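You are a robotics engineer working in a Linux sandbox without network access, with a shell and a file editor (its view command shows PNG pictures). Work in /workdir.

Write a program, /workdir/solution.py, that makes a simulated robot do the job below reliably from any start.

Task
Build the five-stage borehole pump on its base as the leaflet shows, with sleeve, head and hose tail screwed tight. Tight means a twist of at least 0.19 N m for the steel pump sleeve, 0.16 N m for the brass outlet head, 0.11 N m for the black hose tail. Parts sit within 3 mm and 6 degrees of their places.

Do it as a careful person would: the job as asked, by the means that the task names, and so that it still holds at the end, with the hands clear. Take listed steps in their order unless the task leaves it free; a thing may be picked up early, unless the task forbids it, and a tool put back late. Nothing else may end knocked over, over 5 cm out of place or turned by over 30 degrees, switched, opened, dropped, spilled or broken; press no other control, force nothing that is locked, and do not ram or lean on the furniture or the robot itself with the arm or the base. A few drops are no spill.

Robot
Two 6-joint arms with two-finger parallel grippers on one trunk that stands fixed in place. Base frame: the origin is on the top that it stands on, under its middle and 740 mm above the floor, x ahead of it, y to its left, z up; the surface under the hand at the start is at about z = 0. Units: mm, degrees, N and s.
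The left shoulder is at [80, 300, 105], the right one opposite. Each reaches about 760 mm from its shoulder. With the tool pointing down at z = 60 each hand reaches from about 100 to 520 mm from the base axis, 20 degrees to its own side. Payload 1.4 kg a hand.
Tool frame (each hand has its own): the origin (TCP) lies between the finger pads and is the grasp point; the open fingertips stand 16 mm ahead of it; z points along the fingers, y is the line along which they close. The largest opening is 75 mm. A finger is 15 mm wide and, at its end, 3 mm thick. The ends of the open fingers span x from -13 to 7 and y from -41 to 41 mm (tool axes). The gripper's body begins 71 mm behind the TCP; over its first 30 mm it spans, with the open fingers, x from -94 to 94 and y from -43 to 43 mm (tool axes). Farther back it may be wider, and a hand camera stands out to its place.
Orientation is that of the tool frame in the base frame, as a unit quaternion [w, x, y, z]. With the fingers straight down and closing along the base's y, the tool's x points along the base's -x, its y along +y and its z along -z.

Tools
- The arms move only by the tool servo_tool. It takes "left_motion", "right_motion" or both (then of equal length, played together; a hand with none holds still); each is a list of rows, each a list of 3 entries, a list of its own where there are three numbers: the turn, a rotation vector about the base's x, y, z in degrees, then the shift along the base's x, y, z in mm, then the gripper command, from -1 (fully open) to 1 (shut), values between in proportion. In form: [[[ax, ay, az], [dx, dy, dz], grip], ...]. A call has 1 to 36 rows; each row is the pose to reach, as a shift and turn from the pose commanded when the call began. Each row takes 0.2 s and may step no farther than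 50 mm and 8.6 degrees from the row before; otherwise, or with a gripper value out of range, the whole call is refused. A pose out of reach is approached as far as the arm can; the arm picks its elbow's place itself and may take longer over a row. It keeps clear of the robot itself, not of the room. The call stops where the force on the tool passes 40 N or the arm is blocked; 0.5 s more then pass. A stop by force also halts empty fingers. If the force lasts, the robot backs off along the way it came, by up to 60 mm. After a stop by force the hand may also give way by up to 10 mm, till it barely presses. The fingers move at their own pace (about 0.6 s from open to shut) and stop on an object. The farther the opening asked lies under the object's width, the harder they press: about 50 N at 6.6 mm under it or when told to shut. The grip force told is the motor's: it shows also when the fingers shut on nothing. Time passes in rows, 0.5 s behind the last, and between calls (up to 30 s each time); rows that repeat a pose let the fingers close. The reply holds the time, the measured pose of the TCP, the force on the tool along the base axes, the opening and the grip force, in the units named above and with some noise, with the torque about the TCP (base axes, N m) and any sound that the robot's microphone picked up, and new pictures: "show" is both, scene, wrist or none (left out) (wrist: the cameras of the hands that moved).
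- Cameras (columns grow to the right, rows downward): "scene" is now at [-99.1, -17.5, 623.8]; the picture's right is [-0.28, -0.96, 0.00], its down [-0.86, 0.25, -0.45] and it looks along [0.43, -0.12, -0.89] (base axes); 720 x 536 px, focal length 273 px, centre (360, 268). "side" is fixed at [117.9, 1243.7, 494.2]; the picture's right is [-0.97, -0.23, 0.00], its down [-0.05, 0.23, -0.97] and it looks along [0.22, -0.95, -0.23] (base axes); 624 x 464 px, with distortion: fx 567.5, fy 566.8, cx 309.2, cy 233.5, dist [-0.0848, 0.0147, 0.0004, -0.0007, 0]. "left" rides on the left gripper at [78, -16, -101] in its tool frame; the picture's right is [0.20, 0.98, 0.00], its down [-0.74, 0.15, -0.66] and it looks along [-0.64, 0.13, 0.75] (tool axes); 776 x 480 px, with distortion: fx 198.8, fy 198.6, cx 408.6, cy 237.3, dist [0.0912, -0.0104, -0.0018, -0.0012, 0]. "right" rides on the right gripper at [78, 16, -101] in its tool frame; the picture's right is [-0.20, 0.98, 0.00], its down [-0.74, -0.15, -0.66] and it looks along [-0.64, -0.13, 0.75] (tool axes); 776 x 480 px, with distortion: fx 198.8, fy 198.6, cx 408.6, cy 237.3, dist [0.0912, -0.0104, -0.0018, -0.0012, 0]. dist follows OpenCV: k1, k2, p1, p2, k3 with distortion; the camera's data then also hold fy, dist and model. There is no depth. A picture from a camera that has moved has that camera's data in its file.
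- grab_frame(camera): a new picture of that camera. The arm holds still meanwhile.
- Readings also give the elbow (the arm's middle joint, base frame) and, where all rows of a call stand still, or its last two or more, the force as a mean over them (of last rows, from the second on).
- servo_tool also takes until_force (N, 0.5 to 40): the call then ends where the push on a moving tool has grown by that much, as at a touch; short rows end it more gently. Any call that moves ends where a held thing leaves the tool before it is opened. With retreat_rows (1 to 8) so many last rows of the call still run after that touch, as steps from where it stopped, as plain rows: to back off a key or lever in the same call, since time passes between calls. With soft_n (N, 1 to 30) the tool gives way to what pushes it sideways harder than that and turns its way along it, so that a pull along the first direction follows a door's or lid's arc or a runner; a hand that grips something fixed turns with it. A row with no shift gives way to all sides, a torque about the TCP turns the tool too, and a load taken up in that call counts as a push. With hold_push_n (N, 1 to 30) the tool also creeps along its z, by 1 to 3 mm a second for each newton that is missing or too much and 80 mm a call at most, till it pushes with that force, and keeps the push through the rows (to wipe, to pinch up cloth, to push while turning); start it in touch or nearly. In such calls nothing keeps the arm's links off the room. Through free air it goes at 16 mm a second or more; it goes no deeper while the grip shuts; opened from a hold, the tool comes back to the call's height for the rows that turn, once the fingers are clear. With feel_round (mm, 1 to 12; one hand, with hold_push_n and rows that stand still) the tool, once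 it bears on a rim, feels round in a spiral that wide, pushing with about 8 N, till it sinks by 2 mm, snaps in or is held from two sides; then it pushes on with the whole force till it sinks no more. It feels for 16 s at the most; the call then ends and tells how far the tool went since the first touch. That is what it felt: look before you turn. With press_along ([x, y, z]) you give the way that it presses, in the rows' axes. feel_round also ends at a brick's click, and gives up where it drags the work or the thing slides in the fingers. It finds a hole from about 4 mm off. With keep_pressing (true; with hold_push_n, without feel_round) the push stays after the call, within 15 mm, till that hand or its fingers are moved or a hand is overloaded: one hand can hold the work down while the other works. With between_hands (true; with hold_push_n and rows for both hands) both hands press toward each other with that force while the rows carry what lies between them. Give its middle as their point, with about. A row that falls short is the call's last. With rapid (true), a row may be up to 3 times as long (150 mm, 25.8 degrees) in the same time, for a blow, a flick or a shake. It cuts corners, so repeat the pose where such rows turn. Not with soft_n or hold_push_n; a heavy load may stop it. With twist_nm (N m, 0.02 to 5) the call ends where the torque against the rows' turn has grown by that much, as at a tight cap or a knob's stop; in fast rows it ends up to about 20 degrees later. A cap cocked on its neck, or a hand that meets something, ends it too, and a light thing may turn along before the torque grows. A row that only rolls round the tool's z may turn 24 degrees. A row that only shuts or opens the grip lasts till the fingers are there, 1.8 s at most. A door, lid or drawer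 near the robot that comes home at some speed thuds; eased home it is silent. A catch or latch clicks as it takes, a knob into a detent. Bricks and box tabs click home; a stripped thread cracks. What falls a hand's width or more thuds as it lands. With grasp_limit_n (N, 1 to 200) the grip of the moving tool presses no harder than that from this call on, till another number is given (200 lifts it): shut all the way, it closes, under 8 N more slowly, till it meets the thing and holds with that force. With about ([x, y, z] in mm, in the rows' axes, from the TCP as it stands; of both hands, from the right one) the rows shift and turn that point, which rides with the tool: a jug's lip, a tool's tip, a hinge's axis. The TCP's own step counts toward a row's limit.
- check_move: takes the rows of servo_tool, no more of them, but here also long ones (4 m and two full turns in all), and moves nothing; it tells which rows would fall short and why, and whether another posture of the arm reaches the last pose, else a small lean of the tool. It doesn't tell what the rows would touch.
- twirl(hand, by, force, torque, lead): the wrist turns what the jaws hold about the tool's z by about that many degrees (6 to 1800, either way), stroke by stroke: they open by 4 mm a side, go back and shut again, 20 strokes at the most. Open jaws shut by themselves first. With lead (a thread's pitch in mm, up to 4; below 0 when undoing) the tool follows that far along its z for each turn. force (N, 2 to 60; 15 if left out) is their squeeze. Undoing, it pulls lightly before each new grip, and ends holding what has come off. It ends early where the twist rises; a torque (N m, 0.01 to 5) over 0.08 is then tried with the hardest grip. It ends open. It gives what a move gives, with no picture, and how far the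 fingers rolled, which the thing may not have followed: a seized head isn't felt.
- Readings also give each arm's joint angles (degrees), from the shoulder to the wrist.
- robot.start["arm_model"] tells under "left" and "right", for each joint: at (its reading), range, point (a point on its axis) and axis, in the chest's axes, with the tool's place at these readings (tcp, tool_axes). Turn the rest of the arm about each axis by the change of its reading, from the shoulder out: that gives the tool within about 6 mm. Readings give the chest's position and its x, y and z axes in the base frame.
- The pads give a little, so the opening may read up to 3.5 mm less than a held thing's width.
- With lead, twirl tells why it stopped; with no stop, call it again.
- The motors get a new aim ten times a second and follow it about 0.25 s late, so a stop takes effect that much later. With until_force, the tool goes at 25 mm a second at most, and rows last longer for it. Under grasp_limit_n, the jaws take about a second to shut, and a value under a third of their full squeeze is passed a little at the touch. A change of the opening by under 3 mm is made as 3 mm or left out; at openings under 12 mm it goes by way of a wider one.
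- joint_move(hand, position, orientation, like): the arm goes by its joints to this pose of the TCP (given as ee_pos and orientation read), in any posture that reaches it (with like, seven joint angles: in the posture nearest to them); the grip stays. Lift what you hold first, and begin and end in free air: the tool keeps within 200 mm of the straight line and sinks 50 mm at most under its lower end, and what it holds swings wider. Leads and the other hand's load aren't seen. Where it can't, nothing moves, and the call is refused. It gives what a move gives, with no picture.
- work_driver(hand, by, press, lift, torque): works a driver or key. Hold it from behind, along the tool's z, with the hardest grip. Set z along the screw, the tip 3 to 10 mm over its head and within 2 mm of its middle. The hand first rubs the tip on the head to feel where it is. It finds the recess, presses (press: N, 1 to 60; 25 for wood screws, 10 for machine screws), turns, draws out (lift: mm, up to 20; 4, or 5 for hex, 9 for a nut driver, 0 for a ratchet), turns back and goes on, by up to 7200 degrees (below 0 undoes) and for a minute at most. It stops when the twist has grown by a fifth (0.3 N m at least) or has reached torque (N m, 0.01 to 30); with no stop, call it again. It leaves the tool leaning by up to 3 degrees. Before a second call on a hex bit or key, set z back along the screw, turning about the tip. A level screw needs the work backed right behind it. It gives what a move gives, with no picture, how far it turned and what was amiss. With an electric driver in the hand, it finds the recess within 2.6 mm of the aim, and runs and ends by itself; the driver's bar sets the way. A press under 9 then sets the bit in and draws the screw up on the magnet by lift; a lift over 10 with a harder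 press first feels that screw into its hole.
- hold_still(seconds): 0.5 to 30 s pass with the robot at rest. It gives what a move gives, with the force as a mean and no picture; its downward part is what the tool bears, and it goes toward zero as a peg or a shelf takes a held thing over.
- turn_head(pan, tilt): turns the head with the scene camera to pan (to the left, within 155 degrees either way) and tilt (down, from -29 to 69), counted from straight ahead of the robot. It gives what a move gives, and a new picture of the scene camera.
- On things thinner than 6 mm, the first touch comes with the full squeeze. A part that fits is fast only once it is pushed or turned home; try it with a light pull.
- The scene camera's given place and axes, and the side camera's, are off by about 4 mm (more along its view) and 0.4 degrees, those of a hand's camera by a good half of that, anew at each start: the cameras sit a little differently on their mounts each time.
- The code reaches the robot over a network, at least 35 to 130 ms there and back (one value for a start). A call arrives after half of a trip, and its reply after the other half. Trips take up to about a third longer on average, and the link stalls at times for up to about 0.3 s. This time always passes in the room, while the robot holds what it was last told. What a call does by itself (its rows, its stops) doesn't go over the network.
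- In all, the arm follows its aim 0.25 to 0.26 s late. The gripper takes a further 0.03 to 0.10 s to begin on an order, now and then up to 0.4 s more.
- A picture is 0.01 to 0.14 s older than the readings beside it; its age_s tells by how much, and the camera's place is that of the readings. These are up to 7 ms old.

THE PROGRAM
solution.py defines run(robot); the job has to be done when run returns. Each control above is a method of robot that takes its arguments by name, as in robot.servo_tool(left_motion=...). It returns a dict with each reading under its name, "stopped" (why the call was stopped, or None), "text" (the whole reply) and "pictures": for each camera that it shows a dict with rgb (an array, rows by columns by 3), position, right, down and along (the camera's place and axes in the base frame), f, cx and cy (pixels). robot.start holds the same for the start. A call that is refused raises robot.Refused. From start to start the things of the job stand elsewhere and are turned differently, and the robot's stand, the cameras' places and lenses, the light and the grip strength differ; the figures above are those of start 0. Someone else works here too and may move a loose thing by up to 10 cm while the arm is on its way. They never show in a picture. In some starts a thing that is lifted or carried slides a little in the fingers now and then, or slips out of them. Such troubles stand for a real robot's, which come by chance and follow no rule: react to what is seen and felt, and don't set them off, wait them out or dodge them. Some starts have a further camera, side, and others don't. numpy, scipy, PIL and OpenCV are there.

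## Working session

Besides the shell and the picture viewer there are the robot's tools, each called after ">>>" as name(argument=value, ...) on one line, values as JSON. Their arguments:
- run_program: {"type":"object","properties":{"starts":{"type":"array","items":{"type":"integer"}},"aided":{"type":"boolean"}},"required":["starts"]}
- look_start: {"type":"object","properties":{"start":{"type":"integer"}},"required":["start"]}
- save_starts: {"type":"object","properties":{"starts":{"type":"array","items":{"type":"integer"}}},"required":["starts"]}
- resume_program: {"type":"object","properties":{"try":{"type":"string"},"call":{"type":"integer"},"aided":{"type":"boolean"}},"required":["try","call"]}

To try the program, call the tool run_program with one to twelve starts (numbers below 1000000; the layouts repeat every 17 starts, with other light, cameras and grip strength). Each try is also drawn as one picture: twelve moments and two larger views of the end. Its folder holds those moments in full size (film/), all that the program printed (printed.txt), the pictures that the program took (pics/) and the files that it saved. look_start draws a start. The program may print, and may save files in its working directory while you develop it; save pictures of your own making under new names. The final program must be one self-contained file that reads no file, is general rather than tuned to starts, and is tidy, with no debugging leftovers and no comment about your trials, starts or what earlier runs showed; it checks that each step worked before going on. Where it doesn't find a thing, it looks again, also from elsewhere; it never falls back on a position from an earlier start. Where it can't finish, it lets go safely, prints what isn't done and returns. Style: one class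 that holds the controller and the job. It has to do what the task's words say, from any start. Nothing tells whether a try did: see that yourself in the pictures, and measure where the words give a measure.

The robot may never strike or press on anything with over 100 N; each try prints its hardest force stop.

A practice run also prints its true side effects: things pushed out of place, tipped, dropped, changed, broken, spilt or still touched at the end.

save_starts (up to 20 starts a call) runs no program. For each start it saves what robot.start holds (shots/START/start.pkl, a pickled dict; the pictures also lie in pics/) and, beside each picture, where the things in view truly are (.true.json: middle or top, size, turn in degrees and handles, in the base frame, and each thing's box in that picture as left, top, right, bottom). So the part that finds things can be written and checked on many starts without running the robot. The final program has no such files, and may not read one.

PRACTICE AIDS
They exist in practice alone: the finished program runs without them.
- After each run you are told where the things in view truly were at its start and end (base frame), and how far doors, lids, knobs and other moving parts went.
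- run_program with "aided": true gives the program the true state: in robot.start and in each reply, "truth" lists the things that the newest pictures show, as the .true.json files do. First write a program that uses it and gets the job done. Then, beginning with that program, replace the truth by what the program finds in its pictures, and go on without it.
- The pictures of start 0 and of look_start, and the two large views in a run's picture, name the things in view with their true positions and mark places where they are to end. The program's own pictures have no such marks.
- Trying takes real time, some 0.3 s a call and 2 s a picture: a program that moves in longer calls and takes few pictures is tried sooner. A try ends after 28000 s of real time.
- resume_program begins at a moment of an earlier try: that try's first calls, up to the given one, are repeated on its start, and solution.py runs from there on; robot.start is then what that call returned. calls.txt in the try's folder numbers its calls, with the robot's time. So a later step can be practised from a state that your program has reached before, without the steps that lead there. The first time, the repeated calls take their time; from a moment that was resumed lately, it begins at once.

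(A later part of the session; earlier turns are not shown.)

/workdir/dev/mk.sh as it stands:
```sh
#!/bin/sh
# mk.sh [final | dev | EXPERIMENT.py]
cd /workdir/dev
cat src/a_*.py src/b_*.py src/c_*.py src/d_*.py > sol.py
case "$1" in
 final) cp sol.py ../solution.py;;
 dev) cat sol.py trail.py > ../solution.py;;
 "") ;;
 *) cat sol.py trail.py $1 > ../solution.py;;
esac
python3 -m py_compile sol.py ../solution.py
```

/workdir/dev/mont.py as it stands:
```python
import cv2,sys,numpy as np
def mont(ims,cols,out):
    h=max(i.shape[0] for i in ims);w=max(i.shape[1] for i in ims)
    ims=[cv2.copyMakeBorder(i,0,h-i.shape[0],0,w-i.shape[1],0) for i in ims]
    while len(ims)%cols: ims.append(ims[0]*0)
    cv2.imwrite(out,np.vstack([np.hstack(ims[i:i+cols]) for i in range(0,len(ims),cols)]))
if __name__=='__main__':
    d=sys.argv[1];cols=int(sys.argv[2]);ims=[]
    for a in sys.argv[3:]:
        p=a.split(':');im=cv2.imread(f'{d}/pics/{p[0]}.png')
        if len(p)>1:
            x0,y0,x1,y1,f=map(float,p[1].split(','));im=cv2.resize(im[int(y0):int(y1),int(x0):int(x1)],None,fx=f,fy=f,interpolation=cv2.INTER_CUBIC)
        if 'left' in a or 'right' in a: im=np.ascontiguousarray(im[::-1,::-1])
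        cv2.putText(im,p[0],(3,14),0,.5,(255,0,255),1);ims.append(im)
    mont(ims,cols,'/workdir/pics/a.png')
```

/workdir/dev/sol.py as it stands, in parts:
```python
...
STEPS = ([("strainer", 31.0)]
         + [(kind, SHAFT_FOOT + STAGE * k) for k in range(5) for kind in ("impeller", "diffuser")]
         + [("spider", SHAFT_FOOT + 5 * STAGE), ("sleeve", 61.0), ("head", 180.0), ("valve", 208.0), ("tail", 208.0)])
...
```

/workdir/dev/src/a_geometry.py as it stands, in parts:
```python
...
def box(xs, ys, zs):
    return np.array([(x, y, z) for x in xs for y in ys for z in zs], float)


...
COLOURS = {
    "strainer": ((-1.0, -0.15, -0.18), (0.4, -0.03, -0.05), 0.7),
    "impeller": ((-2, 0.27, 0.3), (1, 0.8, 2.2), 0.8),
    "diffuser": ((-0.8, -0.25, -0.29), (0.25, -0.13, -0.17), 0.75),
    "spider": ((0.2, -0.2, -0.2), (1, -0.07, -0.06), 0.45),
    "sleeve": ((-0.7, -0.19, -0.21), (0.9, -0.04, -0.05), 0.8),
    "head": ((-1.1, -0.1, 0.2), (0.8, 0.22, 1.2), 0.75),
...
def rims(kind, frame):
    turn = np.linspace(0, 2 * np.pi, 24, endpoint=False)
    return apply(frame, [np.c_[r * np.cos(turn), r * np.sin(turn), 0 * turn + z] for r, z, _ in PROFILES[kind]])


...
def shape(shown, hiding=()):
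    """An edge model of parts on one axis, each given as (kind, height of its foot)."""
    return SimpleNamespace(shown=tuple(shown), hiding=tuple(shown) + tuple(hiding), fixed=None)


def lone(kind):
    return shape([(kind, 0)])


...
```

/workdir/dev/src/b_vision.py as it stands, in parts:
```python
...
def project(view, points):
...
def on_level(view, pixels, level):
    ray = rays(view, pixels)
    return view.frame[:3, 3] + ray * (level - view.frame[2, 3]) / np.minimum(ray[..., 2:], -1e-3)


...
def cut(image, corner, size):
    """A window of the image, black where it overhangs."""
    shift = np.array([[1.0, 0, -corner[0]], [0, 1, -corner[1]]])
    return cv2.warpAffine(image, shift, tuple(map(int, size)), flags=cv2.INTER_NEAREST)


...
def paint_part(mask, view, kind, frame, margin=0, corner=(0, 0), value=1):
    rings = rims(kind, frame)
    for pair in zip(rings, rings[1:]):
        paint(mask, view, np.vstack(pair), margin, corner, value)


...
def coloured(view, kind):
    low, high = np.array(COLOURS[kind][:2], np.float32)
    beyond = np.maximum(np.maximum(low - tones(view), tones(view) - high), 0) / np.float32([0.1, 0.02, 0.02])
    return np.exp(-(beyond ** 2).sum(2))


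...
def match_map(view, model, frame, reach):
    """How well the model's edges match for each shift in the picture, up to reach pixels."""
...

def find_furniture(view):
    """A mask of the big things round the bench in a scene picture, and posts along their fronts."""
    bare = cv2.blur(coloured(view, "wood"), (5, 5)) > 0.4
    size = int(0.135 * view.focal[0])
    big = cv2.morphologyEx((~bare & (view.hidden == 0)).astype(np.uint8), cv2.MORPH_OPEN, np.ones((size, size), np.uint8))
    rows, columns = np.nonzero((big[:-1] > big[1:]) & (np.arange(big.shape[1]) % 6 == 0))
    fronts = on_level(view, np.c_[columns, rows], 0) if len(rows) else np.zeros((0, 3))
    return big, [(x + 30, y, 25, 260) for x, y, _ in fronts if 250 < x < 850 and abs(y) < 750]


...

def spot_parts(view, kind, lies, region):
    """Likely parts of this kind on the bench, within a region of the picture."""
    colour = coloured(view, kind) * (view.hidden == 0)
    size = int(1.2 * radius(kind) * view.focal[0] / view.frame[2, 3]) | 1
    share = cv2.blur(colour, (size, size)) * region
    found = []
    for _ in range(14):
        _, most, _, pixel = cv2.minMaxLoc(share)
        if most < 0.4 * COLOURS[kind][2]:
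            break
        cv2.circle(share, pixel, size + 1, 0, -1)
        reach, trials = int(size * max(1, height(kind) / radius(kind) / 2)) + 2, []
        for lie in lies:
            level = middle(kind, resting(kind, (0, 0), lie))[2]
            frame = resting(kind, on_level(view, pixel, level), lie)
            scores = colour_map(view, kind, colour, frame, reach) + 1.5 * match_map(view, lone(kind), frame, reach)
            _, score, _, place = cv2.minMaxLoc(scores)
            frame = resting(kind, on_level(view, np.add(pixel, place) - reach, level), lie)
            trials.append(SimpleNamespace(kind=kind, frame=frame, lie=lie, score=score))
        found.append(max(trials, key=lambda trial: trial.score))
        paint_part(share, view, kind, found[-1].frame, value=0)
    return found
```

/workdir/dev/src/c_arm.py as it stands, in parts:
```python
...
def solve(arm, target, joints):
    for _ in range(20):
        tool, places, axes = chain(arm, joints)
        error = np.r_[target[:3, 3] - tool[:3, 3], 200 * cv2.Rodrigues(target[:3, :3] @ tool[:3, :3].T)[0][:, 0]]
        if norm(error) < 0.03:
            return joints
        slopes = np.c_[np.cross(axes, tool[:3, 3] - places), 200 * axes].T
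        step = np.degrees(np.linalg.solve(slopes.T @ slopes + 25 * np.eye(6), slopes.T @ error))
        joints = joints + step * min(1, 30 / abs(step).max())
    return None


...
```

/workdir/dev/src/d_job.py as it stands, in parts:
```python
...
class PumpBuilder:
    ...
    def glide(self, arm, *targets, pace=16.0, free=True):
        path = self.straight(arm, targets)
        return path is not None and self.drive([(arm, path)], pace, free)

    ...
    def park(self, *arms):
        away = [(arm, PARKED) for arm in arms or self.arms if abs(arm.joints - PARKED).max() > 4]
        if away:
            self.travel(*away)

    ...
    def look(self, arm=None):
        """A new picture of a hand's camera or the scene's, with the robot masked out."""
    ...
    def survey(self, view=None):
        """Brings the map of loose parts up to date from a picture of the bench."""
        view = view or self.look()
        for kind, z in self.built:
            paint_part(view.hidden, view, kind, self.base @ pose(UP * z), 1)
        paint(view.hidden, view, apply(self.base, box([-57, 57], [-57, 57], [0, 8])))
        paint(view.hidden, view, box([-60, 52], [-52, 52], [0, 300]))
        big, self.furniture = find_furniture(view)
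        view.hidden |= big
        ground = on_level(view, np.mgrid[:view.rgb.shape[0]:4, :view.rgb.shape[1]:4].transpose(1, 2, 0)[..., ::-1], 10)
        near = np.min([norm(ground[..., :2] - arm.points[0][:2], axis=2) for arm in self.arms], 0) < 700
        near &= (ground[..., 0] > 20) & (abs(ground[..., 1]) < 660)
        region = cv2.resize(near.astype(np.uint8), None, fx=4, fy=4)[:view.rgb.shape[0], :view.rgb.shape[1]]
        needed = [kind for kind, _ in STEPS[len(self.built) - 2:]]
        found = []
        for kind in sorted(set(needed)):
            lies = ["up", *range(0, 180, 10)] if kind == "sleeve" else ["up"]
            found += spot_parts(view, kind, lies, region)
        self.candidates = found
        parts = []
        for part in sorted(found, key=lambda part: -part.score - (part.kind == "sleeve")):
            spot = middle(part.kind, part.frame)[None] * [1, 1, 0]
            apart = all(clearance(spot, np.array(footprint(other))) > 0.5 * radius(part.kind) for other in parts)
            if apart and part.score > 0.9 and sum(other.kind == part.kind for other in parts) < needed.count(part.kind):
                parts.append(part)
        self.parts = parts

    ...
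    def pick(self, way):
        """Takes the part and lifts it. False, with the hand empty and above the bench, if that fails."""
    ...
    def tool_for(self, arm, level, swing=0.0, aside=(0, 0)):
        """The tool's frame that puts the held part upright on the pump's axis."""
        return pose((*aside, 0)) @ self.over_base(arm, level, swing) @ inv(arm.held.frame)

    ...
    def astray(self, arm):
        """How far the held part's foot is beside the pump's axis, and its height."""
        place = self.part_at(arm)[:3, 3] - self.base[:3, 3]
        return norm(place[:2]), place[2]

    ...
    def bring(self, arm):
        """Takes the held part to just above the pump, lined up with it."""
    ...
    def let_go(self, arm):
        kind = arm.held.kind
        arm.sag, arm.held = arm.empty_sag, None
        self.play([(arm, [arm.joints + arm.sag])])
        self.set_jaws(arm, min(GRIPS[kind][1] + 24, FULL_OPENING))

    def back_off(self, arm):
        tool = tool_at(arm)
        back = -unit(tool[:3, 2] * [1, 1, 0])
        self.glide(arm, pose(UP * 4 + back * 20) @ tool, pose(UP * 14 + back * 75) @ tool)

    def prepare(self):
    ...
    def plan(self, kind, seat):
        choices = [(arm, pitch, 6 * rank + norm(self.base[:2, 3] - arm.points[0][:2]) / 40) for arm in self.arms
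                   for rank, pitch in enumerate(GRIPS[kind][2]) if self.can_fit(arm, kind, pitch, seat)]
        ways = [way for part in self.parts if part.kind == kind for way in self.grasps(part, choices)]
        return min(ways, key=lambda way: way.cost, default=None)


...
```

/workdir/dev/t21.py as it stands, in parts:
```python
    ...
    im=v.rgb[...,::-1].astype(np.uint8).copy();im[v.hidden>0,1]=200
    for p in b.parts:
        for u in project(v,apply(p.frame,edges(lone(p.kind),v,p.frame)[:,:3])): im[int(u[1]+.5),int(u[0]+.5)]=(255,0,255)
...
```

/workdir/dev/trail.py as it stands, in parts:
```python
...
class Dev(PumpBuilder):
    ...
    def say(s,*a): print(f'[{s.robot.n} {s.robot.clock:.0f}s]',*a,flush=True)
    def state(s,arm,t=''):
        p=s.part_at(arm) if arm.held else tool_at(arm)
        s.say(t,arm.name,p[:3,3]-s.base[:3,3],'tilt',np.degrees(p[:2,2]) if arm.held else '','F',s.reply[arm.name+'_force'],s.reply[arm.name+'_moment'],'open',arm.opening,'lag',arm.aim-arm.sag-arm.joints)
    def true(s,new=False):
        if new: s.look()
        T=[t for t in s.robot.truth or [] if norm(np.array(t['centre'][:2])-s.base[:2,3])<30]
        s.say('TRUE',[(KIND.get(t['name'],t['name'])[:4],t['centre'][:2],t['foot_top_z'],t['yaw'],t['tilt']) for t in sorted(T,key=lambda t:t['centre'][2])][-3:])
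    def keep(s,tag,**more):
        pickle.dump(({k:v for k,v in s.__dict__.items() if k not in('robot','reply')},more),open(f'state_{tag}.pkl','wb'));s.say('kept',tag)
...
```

View /workdir/pics/a.png

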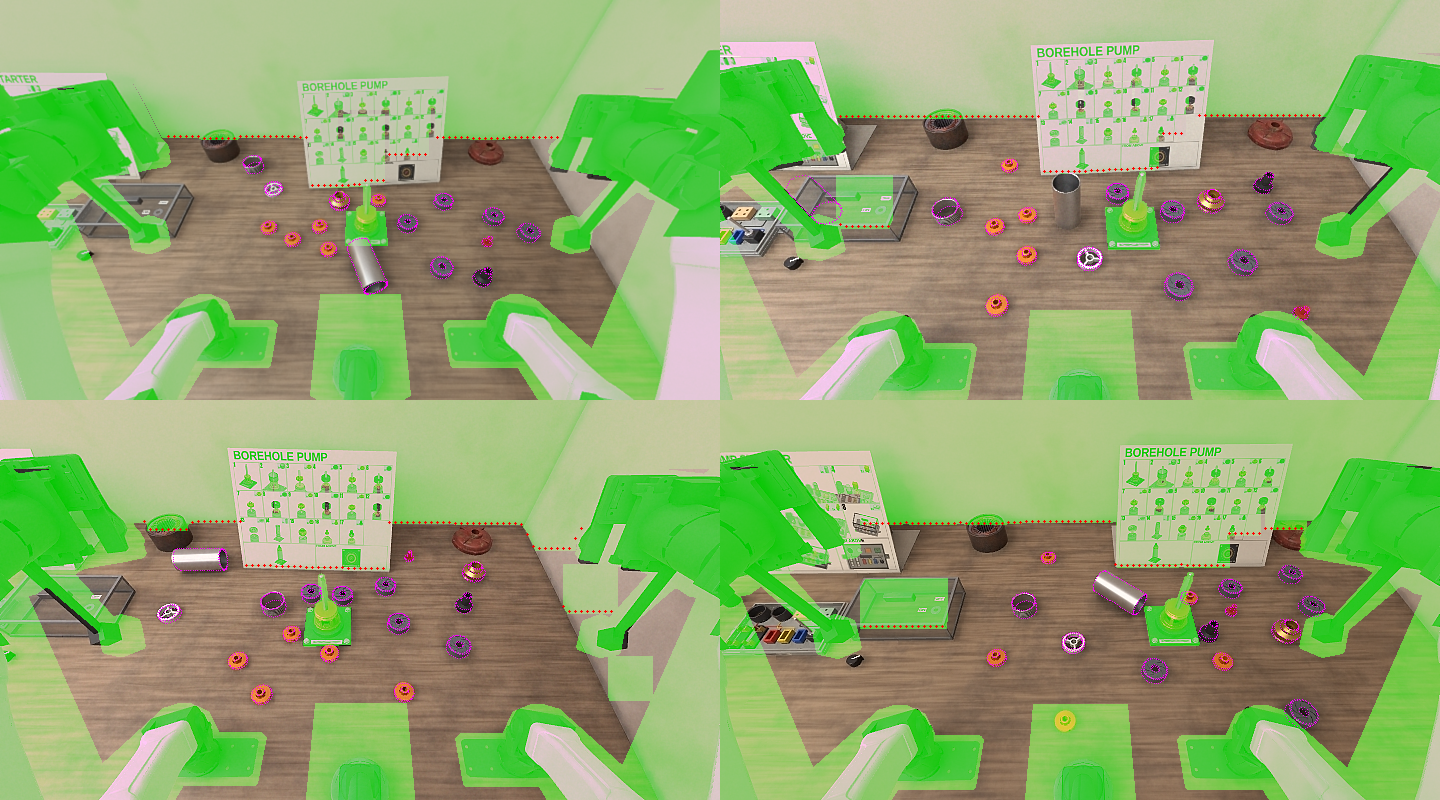

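```bash
cd /workdir/dev; python3 - <<'E'
p='src/b_vision.py';s=open(p).read()
a=s.index('def find_furniture');b=s.index('def spot_parts')
s=s[:a]+'''def bare_wood(view):
    """Where the picture shows the bench's top, without specks of like colour elsewhere."""
    wood = (cv2.blur(coloured(view, "wood"), (3, 3)) > 0.4) & (view.hidden == 0)
    _, labels, stats, _ = cv2.connectedComponentsWithStats(wood.astype(np.uint8))
    return wood & (stats[labels, 4] > 400)


def find_furniture(view):
    """A mask of the big things round the bench in a scene picture, and posts along their fronts."""
    size = int(0.135 * view.focal[0]) | 1
    other = ~bare_wood(view) & (view.hidden == 0)
    big = cv2.morphologyEx(other.astype(np.uint8), cv2.MORPH_OPEN, np.ones((size, size), np.uint8))
    rows, columns = np.nonzero((big[:-1] > big[1:]) & (np.arange(big.shape[1]) % 6 == 0))
    fronts = on_level(view, np.c_[columns, rows], 0) if len(rows) else np.zeros((0, 3))
    return big, [(x + 30, y, 25, 260) for x, y, _ in fronts if 250 < x < 850 and abs(y) < 750]


def colour_map(view, kind, colour, clutter, frame, reach):
    """The part's colour inside its outline less the clutter round it, for each shift."""
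    pixels = np.clip(project(view, rims(kind, frame).reshape(-1, 3)), -100, 900)
    corner, size = pixels.min(0).astype(int) - 8, np.ptp(pixels, axis=0).astype(int) + 18
    inside = np.zeros(size[::-1], np.uint8)
    paint_part(inside, view, kind, frame, corner=corner)
    rim = cv2.dilate(inside, np.ones((13, 13), np.uint8)) - cv2.dilate(inside, np.ones((5, 5), np.uint8))
    within, around = (cv2.matchTemplate(cut(image, corner - reach, size + 2 * reach),
                                        np.float32(mask / max(mask.sum(), 1)), cv2.TM_CCORR)
                      for image, mask in ((colour, inside), (clutter, rim)))
    return np.minimum(within / COLOURS[kind][2], 1) - 1.5 * np.maximum(around - 0.25, 0)


'''+s[b:]
s=s.replace('def spot_parts(view, kind, lies, region):','def spot_parts(view, kind, lies, region, clutter):').replace('''            scores = colour_map(view, kind, colour, frame, reach) + 1.5 * match_map(view, lone(kind), frame, reach)
''','''            scores = colour_map(view, kind, colour, clutter, frame, reach)
            scores += 1.5 * match_map(view, lone(kind), frame, reach)
''')
s=s.replace("share = cv2.blur(colour, (size, size)) * region","share = cv2.blur(colour, (size, size)) * region * (cv2.blur(clutter, (4 * size + 1,) * 2) < 0.75)")
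open(p,'w').write(s)
p='src/d_job.py';s=open(p).read()
s=s.replace("box([-60, 52], [-52, 52], [0, 300])","box([-60, 50], [-50, 50], [0, 50])").replace("        view.hidden |= big\n","        clutter = np.where(view.hidden, 0.3, ~bare_wood(view)).astype(np.float32)\n")
s=s.replace("[:view.rgb.shape[0], :view.rgb.shape[1]]\n","[:big.shape[0], :big.shape[1]] * (1 - big)\n").replace("lies, region)","lies, region, clutter)")
open(p,'w').write(s)
p='src/a_geometry.py';s=open(p).read()
s=s.replace('(0.9, -0.04, -0.05), 0.8)','(0.9, -0.04, -0.05), 0.65)')
open(p,'w').write(s)
E
./mk.sh; OMP_NUM_THREADS=1 python3 t21.py
```

```text
0 2.1 16
   strainer 1.54* 1.08x 1.05x 1.04x 0.96x 0.83x 0.82x 0.82x 0.79x 0.78x 0.78x 0.68x;   impeller 1.78* 1.77* 1.66* 1.64* 1.63*;   diffuser 1.63* 1.61* 1.58* 1.57* 1.56*;   spider 1.53* 1.10x 0.95x 0.89x 0.89x 0.88x 0.88x 0.86x 0.80x 0.73x 0.72x;   sleeve 1.53* 1.18x 1.12x 1.07x 1.01x 1.00x 1.00x 1.00x 0.97x 0.90x 0.88x 0.88x 0.69x 0.67x;   head 1.50*;   valve 1.37*;   tail 1.44* 0.61x;
4 2.4 16
   strainer 1.58* 1.09x 1.06x 1.05x 1.05x 1.03x 1.03x 1.02x 0.99x 0.84x 0.79x 0.77x 0.67x;   impeller 1.73* 1.66* 1.64* 1.56* 1.46*;   diffuser 1.69* 1.69* 1.66* 1.60* 1.60* 0.76x;   spider 1.65* 1.63 0.90x 0.89x 0.84x 0.83x 0.81x 0.78x 0.66x 0.65x 0.63x;   sleeve 1.51* 1.04x 1.01x 0.98x 0.97x 0.94x 0.91x 0.87x 0.84x 0.78x 0.71x 0.69x 0.69x 0.64x;   head 1.57*;   valve 1.54* 1.46;   tail 1.48* 0.65x;
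10 2.3 16
   strainer 1.09x* 1.07x 1.06x 1.06x 0.82x 0.80x 0.79x 0.74x 0.72x 0.72x;   impeller 1.80* 1.62* 1.60* 1.54* 1.44*;   diffuser 1.67* 1.64* 1.59* 1.51* 1.45*;   spider 1.46* 0.90x 0.83x 0.83x 0.77x 0.72x 0.71x 0.70x 0.64x;   sleeve 1.43* 1.20x 1.20x 0.95x 0.94x 0.92x 0.91x 0.89x 0.85x 0.79x 0.78x 0.75x 0.69x;   head 1.41*;   valve 1.29*;   tail 1.31*;
15 2.0 16
   strainer 1.59* 1.13x 1.09x 1.03x 0.91x 0.87x 0.80x 0.77x 0.70x 0.65x;   impeller 1.73* 1.69* 1.68* 1.41* 1.05*;   diffuser 1.67* 1.63* 1.63* 1.62* 1.57* 1.51;   spider 1.63* 1.07x 0.95x 0.91x 0.91x 0.89x 0.86x 0.84x 0.74x 0.72x 0.72x 0.67x 0.67x 0.61x;   sleeve 1.51* 1.09x 0.98x 0.97x 0.96x 0.89x 0.89x 0.87x 0.83x 0.81x 0.67x 0.66x 0.63x;   head 1.60* 1.59;   valve 1.44*;   tail 1.36*;
```

```bash
cd /workdir/dev; cat >> t21.py <<'E'
E
sed -i 's/^    im=v.rgb.*/    im=v.rgb[...,::-1].astype(np.uint8).copy();im[bare_wood(v),1]=200;im[find_furniture(v)[0]>0,0]=255/; s/for p in b.parts:$/for p in [p for p in b.candidates if p.score>.95]:/' t21.py; OMP_NUM_THREADS=1 python3 t21.py >/dev/null
```

```text
(no output)
```

View /workdir/pics/a.png

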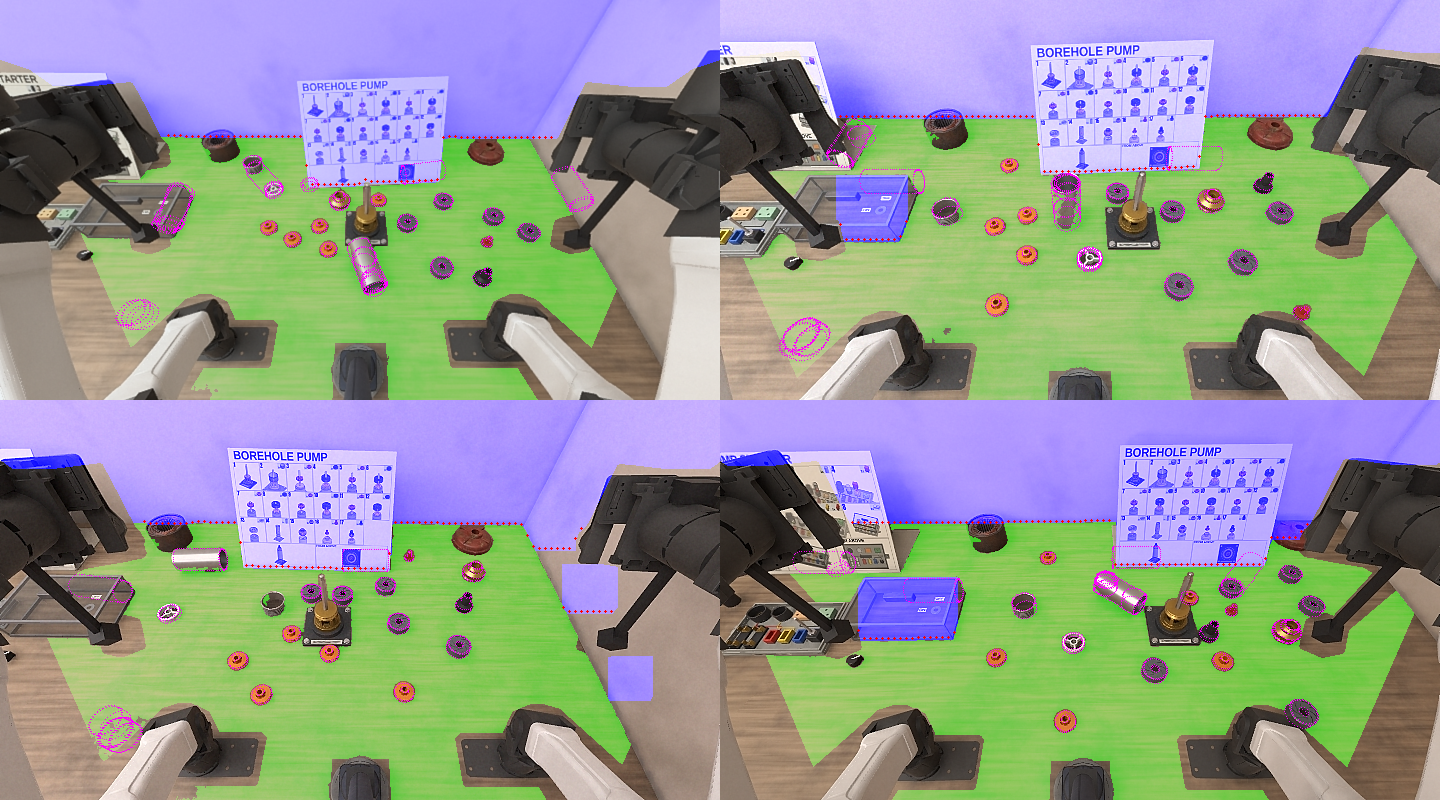

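```bash
cd /workdir/dev; python3 - <<'E'
p='src/b_vision.py';s=open(p).read()
s=s.replace("colour = coloured(view, kind) * (view.hidden == 0)","colour = coloured(view, kind) * (view.hidden == 0) * (1 - 0.7 * coloured(view, \"wood\"))")
s=s.replace("for _ in range(14):","for _ in range(20):").replace("if most < 0.4 * COLOURS","if most < 0.33 * COLOURS")
open(p,'w').write(s)
p='src/a_geometry.py';s=open(p).read()
s=s.replace('(0.4, -0.03, -0.05), 0.7)','(0.4, -0.03, -0.05), 0.55)')
open(p,'w').write(s)
E
./mk.sh; OMP_NUM_THREADS=1 python3 t21.py
cat > x1.py <<'E'
def experiment(s):
    s.prepare()
    for a in s.arms: s.say(a.name,len(a.sights),a.offsets,a.shift,a.mount[:3,3])
    s.say(s.base[:3,3]);s.keep('prep')
    for kind,seat in STEPS[:3]:
        s.park();s.survey()
        w=s.plan(kind,seat);a=w.arm;s.say(kind,a.name,w.pitch,w.cost,w.part.frame[:3,3])
        ok=s.pick(w);s.state(a,f'picked {ok}')
        if not ok: return
        eyes=s.bring(a);s.state(a,'over');s.true();s.keep(kind,arm=a.name)
        top=s.top()
        for z in (top-6,top-16,top-26):
            s.glide(a,s.tool_for(a,z),pace=3,free=False);s.state(a,f'to {z}')
        if kind=='impeller':
            for sw in (10,20,30,15,0,-10,-20,-30,-15,0):
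                if s.astray(a)[1]<top-21: break
                s.glide(a,s.tool_for(a,top-26,sw),pace=8,free=False);s.state(a,f'swing {sw}')
        for e in eyes: s.look(e)
        s.true()
        if s.astray(a)[1]>top-20: return
        low=max(seat,50 if kind=='strainer' else 0)
        for z in (low+60,low+30,low+15,low+5,low,low-5):
            s.glide(a,s.tool_for(a,z),pace=8,free=False);s.state(a,f'to {z}')
        for e in eyes: s.look(e)
        s.true()
        s.let_go(a);s.back_off(a);s.state(a,'off');s.look(a);s.true()
        s.built.append((kind,seat))
E
./mk.sh x1.py
```

```text
0 2.4 16
   strainer 1.54* 1.25x 1.17x 0.96x 0.89x 0.87x 0.87x 0.86x 0.86x 0.85x 0.83x 0.81x 0.80x 0.77x 0.70x;   impeller 1.78* 1.77* 1.66* 1.64* 1.63*;   diffuser 1.63* 1.61* 1.58* 1.57* 1.56*;   spider 1.53* 1.10x 0.95x 0.89x 0.89x 0.88x 0.88x 0.86x 0.86x 0.80x 0.73x 0.72x 0.72x 0.67x 0.66x;   sleeve 1.53* 1.14x 1.05x 1.05x 1.04x 1.01x 1.01x 1.00x 0.98x 0.98x 0.97x 0.97x 0.95x 0.95x 0.94x 0.93x 0.89x 0.88x 0.85x 0.65x;   head 1.50*;   valve 1.37*;   tail 1.46* 1.44 0.61x;
4 2.8 16
   strainer 1.58* 1.15x 1.05x 1.02x 1.02x 1.02x 0.95x 0.88x 0.88x 0.85x 0.84x 0.81x 0.78x 0.74x 0.71x 0.70x 0.67x 0.65x 0.65x 0.65x;   impeller 1.79* 1.73 1.66* 1.64* 1.56* 1.46*;   diffuser 1.69* 1.69* 1.66* 1.60* 1.60* 0.76x;   spider 1.65* 1.63 0.90x 0.89x 0.84x 0.83x 0.81x 0.79x 0.78x 0.66x 0.65x 0.63x 0.61x;   sleeve 1.41* 1.35 1.33 1.03x 1.01x 1.00x 0.98x 0.98x 0.97x 0.96x 0.94x 0.92x 0.91x 0.87x 0.80x 0.77x 0.69x 0.66x 0.63x;   head 1.57*;   valve 1.54* 1.46;   tail 1.48* 0.65x;
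10 2.9 16
   strainer 1.61* 1.15x 1.01x 0.93x 0.90x 0.90x 0.89x 0.87x 0.84x 0.84x 0.82x 0.78x 0.75x 0.70x 0.62x 0.60x;   impeller 1.80* 1.62* 1.60* 1.54* 1.44*;   diffuser 1.67* 1.64* 1.59* 1.51* 1.45*;   spider 1.46* 0.90x 0.86x 0.83x 0.83x 0.83x 0.77x 0.72x 0.71x 0.70x 0.69x 0.64x 0.64x;   sleeve 1.43* 1.20x 1.16x 1.16x 1.15x 1.08x 0.98x 0.94x 0.90x 0.90x 0.89x 0.85x 0.78x 0.78x 0.74x 0.72x 0.71x 0.68x;   head 1.41*;   valve 1.29*;   tail 1.30*;
15 2.5 16
   strainer 1.61* 1.20x 1.19x 1.12x 1.10x 1.01x 0.96x 0.94x 0.83x 0.83x 0.81x 0.74x 0.73x 0.67x;   impeller 1.76* 1.73 1.69* 1.68* 1.41* 1.05*;   diffuser 1.67* 1.63* 1.63* 1.62* 1.57* 1.51;   spider 1.63* 1.07x 1.07x 0.95x 0.91x 0.91x 0.89x 0.86x 0.84x 0.74x 0.72x 0.72x 0.67x 0.67x 0.66x 0.61x 0.61x 0.61x;   sleeve 1.51* 1.40 1.19x 1.09x 0.99x 0.99x 0.98x 0.96x 0.95x 0.89x 0.86x 0.83x 0.83x 0.81x 0.78x 0.67x 0.62x 0.61x 0.60x;   head 1.60* 1.59;   valve 1.44*;   tail 1.36*;
```

>>> run_program(starts=[2,10], aided=true)

```text
start 2: the program ran to its end; ended at 147 s after 81 calls; force stops 0; side effects: bore impeller1 is still touched; picture: runs/008_start2/film.png
truly, at the start (base frame, mm): strainer ring middle [576.0, 360.0, 15.0], turned 161.0 degrees; orange stage impeller middle [291.0, 51.0, 9.0], turned 86.0 degrees; grey diffuser middle [133.0, -34.0, 10.0], turned 129.0 degrees; orange stage impeller middle [239.0, 161.0, 9.0], turned -136.0 degrees; grey diffuser middle [220.0, 22.0, 10.0], turned 4.0 degrees; orange stage impeller middle [447.0, 434.0, 9.0], turned -129.0 degrees; grey diffuser middle [269.0, -322.0, 10.0], turned -27.0 degrees; orange stage impeller middle [165.0, 228.0, 9.0], turned -177.0 degrees; grey diffuser middle [401.0, -176.0, 10.0], turned -44.0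 degrees; orange stage impeller middle [355.0, 341.0, 9.0], turned 2.0 degrees; grey diffuser middle [467.0, -441.0, 10.0], turned -140.0 degrees; white bearing spider middle [438.0, 235.0, 6.0], turned -152.0 degrees; red check valve middle [345.0, -99.0, 13.0], turned 158.0 degrees; steel pump sleeve middle [456.0, 92.0, 30.0], turned 29.0 degrees; brass outlet head middle [498.0, -126.0, 19.0], turned -112.0 degrees; black hose tail middle [492.0, -233.0, 23.0], turned -129.0 degrees
truly, at the end (base frame, mm): strainer ring middle [373.0, -26.0, 78.0], turned 116.0 degrees; orange stage impeller middle [291.0, 51.0, 9.0], turned 86.0 degrees; grey diffuser middle [133.0, -34.0, 10.0], turned 129.0 degrees; orange stage impeller middle [238.0, 163.0, 9.0], turned -137.0 degrees; grey diffuser middle [220.0, 22.0, 10.0], turned 4.0 degrees; orange stage impeller middle [447.0, 434.0, 9.0], turned -129.0 degrees; grey diffuser middle [269.0, -322.0, 10.0], turned -27.0 degrees; orange stage impeller middle [165.0, 228.0, 9.0], turned -177.0 degrees; orange stage impeller middle [355.0, 341.0, 9.0], turned 2.0 degrees; grey diffuser middle [467.0, -441.0, 10.0], turned -140.0 degrees; white bearing spider middle [438.0, 235.0, 6.0], turned -152.0 degrees; red check valve middle [345.0, -99.0, 13.0], turned 158.0 degrees; steel pump sleeve middle [456.0, 92.0, 30.0], turned 29.0 degrees; brass outlet head middle [498.0, -126.0, 19.0], turned -112.0 degrees; black hose tail middle [492.0, -233.0, 23.0], turned -129.0 degrees; borehole pump leaflet middle [663.0, 62.0, 133.0], turned -90.0 degrees
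1, 0.01, -0.03] open 58.6 lag [ 0.34 -1.02  0.97 -0.99  0.79  0.63]
[57 106s] TRUE [('stra', [369.0, -22.0], [180.0, 211.0], 115.0, 1)]
[57 106s] kept strainer
[58 108s] to 171.3 left [ -0.06   0.38 171.54] tilt [-0.27  0.36] F [0.9, -0.6, 0.6] [0.02, 0.02, 0.01] open 58.6 lag [ 0.08 -0.62  0.26 -0.41  0.1  -0.75]
[59 109s] to 161.3 left [  0.51  -0.87 160.48] tilt [-0.    0.11] F [0.9, -2.2, 0.6] [0.01, 0.01, 0.04] open 58.6 lag [-0.   -0.11  1.06 -0.9   0.09 -0.01]
[60 111s] to 151.3 left [  1.06   0.27 152.19] tilt [ 0.08 -0.04] F [0.9, -0.3, 0.1] [0.04, 0.0, 0.0] open 58.6 lag [ 0.13 -1.45  1.71 -1.56  0.03  0.01]
[62 111s] TRUE [('stra', [370.0, -22.0], [154.0, 185.0], 115.0, 1)]
[63 113s] to 110 left [ -0.78  -1.29 111.63] tilt [0.08 0.04] F [1.8, -1.1, 0.3] [-0.02, 0.02, -0.01] open 58.6 lag [ 0.2  -1.29  1.63 -1.54  0.01 -0.14]
[64 115s] to 80 left [ 1.61  0.1  81.6 ] tilt [-0.4   0.07] F [-0.4, -0.1, -0.3] [0.02, 0.05, 0.05] open 58.6 lag [-0.27  1.23  1.41 -1.27  0.02 -0.27]
[65 116s] to 65 left [-1.71 -0.69 69.1 ] tilt [ 0.09 -0.06] F [-1.7, 3.4, 5.2] [-0.27, -0.2, -0.05] open 58.6 lag [ 0.19  1.37  1.92 -2.26  0.09  0.84]
[66 118s] to 55 left [-0.05 -0.86 68.36] tilt [-0.02  0.92] F [-2.6, 3.3, 9.1] [0.17, -0.18, 0.05] open 58.6 lag [-0.15  2.16  2.64 -2.94  0.71  0.56]
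[67 119s] to 50 left [-0.18 -3.11 68.34] tilt [-0.6   1.25] F [-2.9, 4.2, 11.2] [-0.07, -0.08, 0.08] open 58.6 lag [ 0.32  2.61  2.97 -3.09  1.43 -0.84]
[68 120s] to 45 left [ 1.19 -2.99 67.76] tilt [-0.95  1.57] F [-3.9, 5.4, 12.3] [-0.08, -0.11, 0.05] open 58.6 lag [ 0.07  3.06  3.23 -3.33  1.45 -0.83]
[70 120s] TRUE [('stra', [372.0, -24.0], [72.0, 103.0], 115.0, 1)]
[73 126s] off left [-19.73  72.42 109.25] tilt  F [1.3, -1.3, 0.8] [-0.02, -0.02, 0.06] open 74.8 lag [-0.44 -1.07  0.97  1.3  -0.89 -0.84]
[74 126s] TRUE [('stra', [373.0, -26.0], [52.0, 104.0], 116.0, 23)]
[76 130s] impeller right 36 11.072093404360244 [234.71 159.55   0.  ]
   find 27 v 29 right impeller 0.65 [-1.82  4.05  7.45  0.09  0.09 -0.  ]
Traceback (most recent call last):
  File "solution.py", line 1167, in run
    try: experiment(d) if 'experiment' in globals() else d.build()
         ~~~~~~~~~~^^^
  File "solution.py", line 1178, in experiment
    ok=s.pick(w);s.state(a,f'picked {ok}')
  File "solution.py", line 980, in pick
    self.parts.remove(part)
    ~~~~~~~~~~~~~~~~~^^^^^^
ValueError: The truth value of an array with more than one element is ambiguous. Use a.any() or a.all()

real 183 cpu 34

start 10: the program ran to its end; ended at 134 s after 82 calls; force stops 0; side effects: bore impeller0 is still touched; picture: runs/008_start10/film.png
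truly, at the start (base frame, mm): strainer ring middle [432.0, 223.0, 15.0], turned 180.0 degrees; orange stage impeller middle [194.0, -96.0, 9.0], turned -2.0 degrees; grey diffuser middle [375.0, -97.0, 10.0], turned 55.0 degrees; orange stage impeller middle [345.0, 168.0, 9.0], turned 151.0 degrees; grey diffuser middle [502.0, -70.0, 10.0], turned -82.0 degrees; orange stage impeller middle [291.0, 71.0, 9.0], turned -180.0 degrees; grey diffuser middle [468.0, 46.0, 10.0], turned 12.0 degrees; orange stage impeller middle [186.0, 212.0, 9.0], turned -156.0 degrees; grey diffuser middle [475.0, 130.0, 10.0], turned -27.0 degrees; orange stage impeller middle [269.0, 282.0, 9.0], turned -29.0 degrees; grey diffuser middle [308.0, -234.0, 10.0], turned 123.0 degrees; white bearing spider middle [408.0, 489.0, 6.0], turned -94.0 degrees; red check valve middle [626.0, -147.0, 13.0], turned -6.0 degrees; steel pump sleeve middle [582.0, 451.0, 30.0], turned -86.0 degrees; brass outlet head middle [556.0, -321.0, 19.0], turned -81.0 degrees; black hose tail middle [438.0, -273.0, 23.0], turned 122.0 degrees
truly, at the end (base frame, mm): strainer ring middle [370.0, 80.0, 47.0], turned 145.0 degrees; orange stage impeller middle [195.0, -95.0, 48.0], turned -2.0 degrees; grey diffuser middle [375.0, -97.0, 10.0], turned 55.0 degrees; orange stage impeller middle [345.0, 168.0, 9.0], turned 151.0 degrees; grey diffuser middle [502.0, -70.0, 10.0], turned -82.0 degrees; orange stage impeller middle [291.0, 71.0, 9.0], turned -180.0 degrees; grey diffuser middle [468.0, 46.0, 10.0], turned 12.0 degrees; orange stage impeller middle [186.0, 212.0, 9.0], turned -156.0 degrees; grey diffuser middle [475.0, 130.0, 10.0], turned -27.0 degrees; orange stage impeller middle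 [269.0, 282.0, 9.0], turned -29.0 degrees; grey diffuser middle [308.0, -234.0, 10.0], turned 123.0 degrees; white bearing spider middle [408.0, 489.0, 6.0], turned -94.0 degrees; red check valve middle [626.0, -147.0, 13.0], turned -6.0 degrees; steel pump sleeve middle [582.0, 451.0, 30.0], turned -86.0 degrees; brass outlet head middle [556.0, -321.0, 19.0], turned -81.0 degrees; black hose tail middle [438.0, -273.0, 23.0], turned 122.0 degrees
] [0.02, 0.07, 0.01] open 58.9 lag [ 0.15  0.68  1.03 -0.79  0.42 -0.61]
[62 103s] to 55 left [ 0.74 -1.48 61.11] tilt [-0.12  0.73] F [-4.9, 3.4, 10.1] [0.05, -0.05, 0.01] open 58.9 lag [-0.22  1.64  1.83 -1.79  1.38  0.43]
[63 104s] to 50 left [-0.05 -3.29 60.61] tilt [-0.44  0.73] F [-5.0, 5.9, 12.4] [-0.23, 0.09, -0.01] open 58.9 lag [ 0.18  2.11  2.3  -2.46  1.25 -0.92]
[64 106s] to 45 left [ 1.08 -1.73 59.09] tilt [-0.8   1.14] F [-8.5, 5.6, 12.1] [-0.05, -0.19, 0.01] open 58.9 lag [-0.16  2.71  2.23 -2.5   1.58 -0.84]
[66 106s] TRUE [('stra', [370.0, 80.0], [59.0, 92.0], 145.0, 2)]
[69 110s] off left [-56.85  55.81 106.83] tilt  F [0.9, -0.3, 0.5] [-0.02, -0.03, 0.04] open 74.9 lag [-0.24 -1.02  1.25  0.99 -0.67 -0.54]
[70 110s] TRUE [('stra', [370.0, 80.0], [32.0, 62.0], 145.0, 0)]
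[72 114s] impeller left 36 9.95452938394705 [199.08 -95.38   0.  ]
   find 28 v 30 left impeller 0.67 [ 5.93 -5.03  4.74 -0.88 -0.01 -0.  ]
   find 29 v 31 left impeller 0.67 [ 3.37  0.62  0.46 -0.47  0.15 -0.  ]
[81 134s] picked True left [-171.4  -182.44   45.37] tilt [0.28 1.31] F [0.3, 0.7, -1.7] [-0.05, -0.02, 0.01] open 15.6 lag [-0.28 -1.17 -1.13  1.07  0.19 -0.69]
   find 30 v 32 left impeller 0.75 [ 0.06  0.14 -1.31 -1.1   0.01  0.  ]
Traceback (most recent call last):
  File "solution.py", line 1167, in run
    try: experiment(d) if 'experiment' in globals() else d.build()
         ~~~~~~~~~~^^^
  File "solution.py", line 1180, in experiment
    eyes=s.bring(a);s.state(a,'over');s.true();s.keep(kind,arm=a.name)
  File "solution.py", line 1080, in bring
    self.travel((arm, joints_for(arm, before)), *([] if post is None else [(watcher, post)]))
    ~~~~~~~~~~~^^^^^^^^^^^^^^^^^^^^^^^^^^^^^^^^^^^^^^^^^^^^^^^^^^^^^^^^^^^^^^^^^^^^^^^^^^^^^^
  File "solution.py", line 809, in travel
    return self.drive([(arm, self.route(arm, goal)) for arm, goal in goals])
                             ~~~~~~~~~~^^^^^^^^^^^
  File "solution.py", line 791, in route
    enough = min(22, self.room(arm, start, posts) - 1, self.room(arm, goal, posts) - 1)
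                                                       ~~~~~~~~~^^^^^^^^^^^^^^^^^^
  File "solution.py", line 785, in room
    points = self.body(arm, joints, arm.opening if opening is None else opening)
  File "solution.py", line 777, in body
    tool, places, _ = chain(arm, joints + arm.offsets)
                                 ~~~~~~~^~~~~~~~~~~~~
TypeError: unsupported operand type(s) for +: 'NoneType' and 'float'

real 172 cpu 34
```

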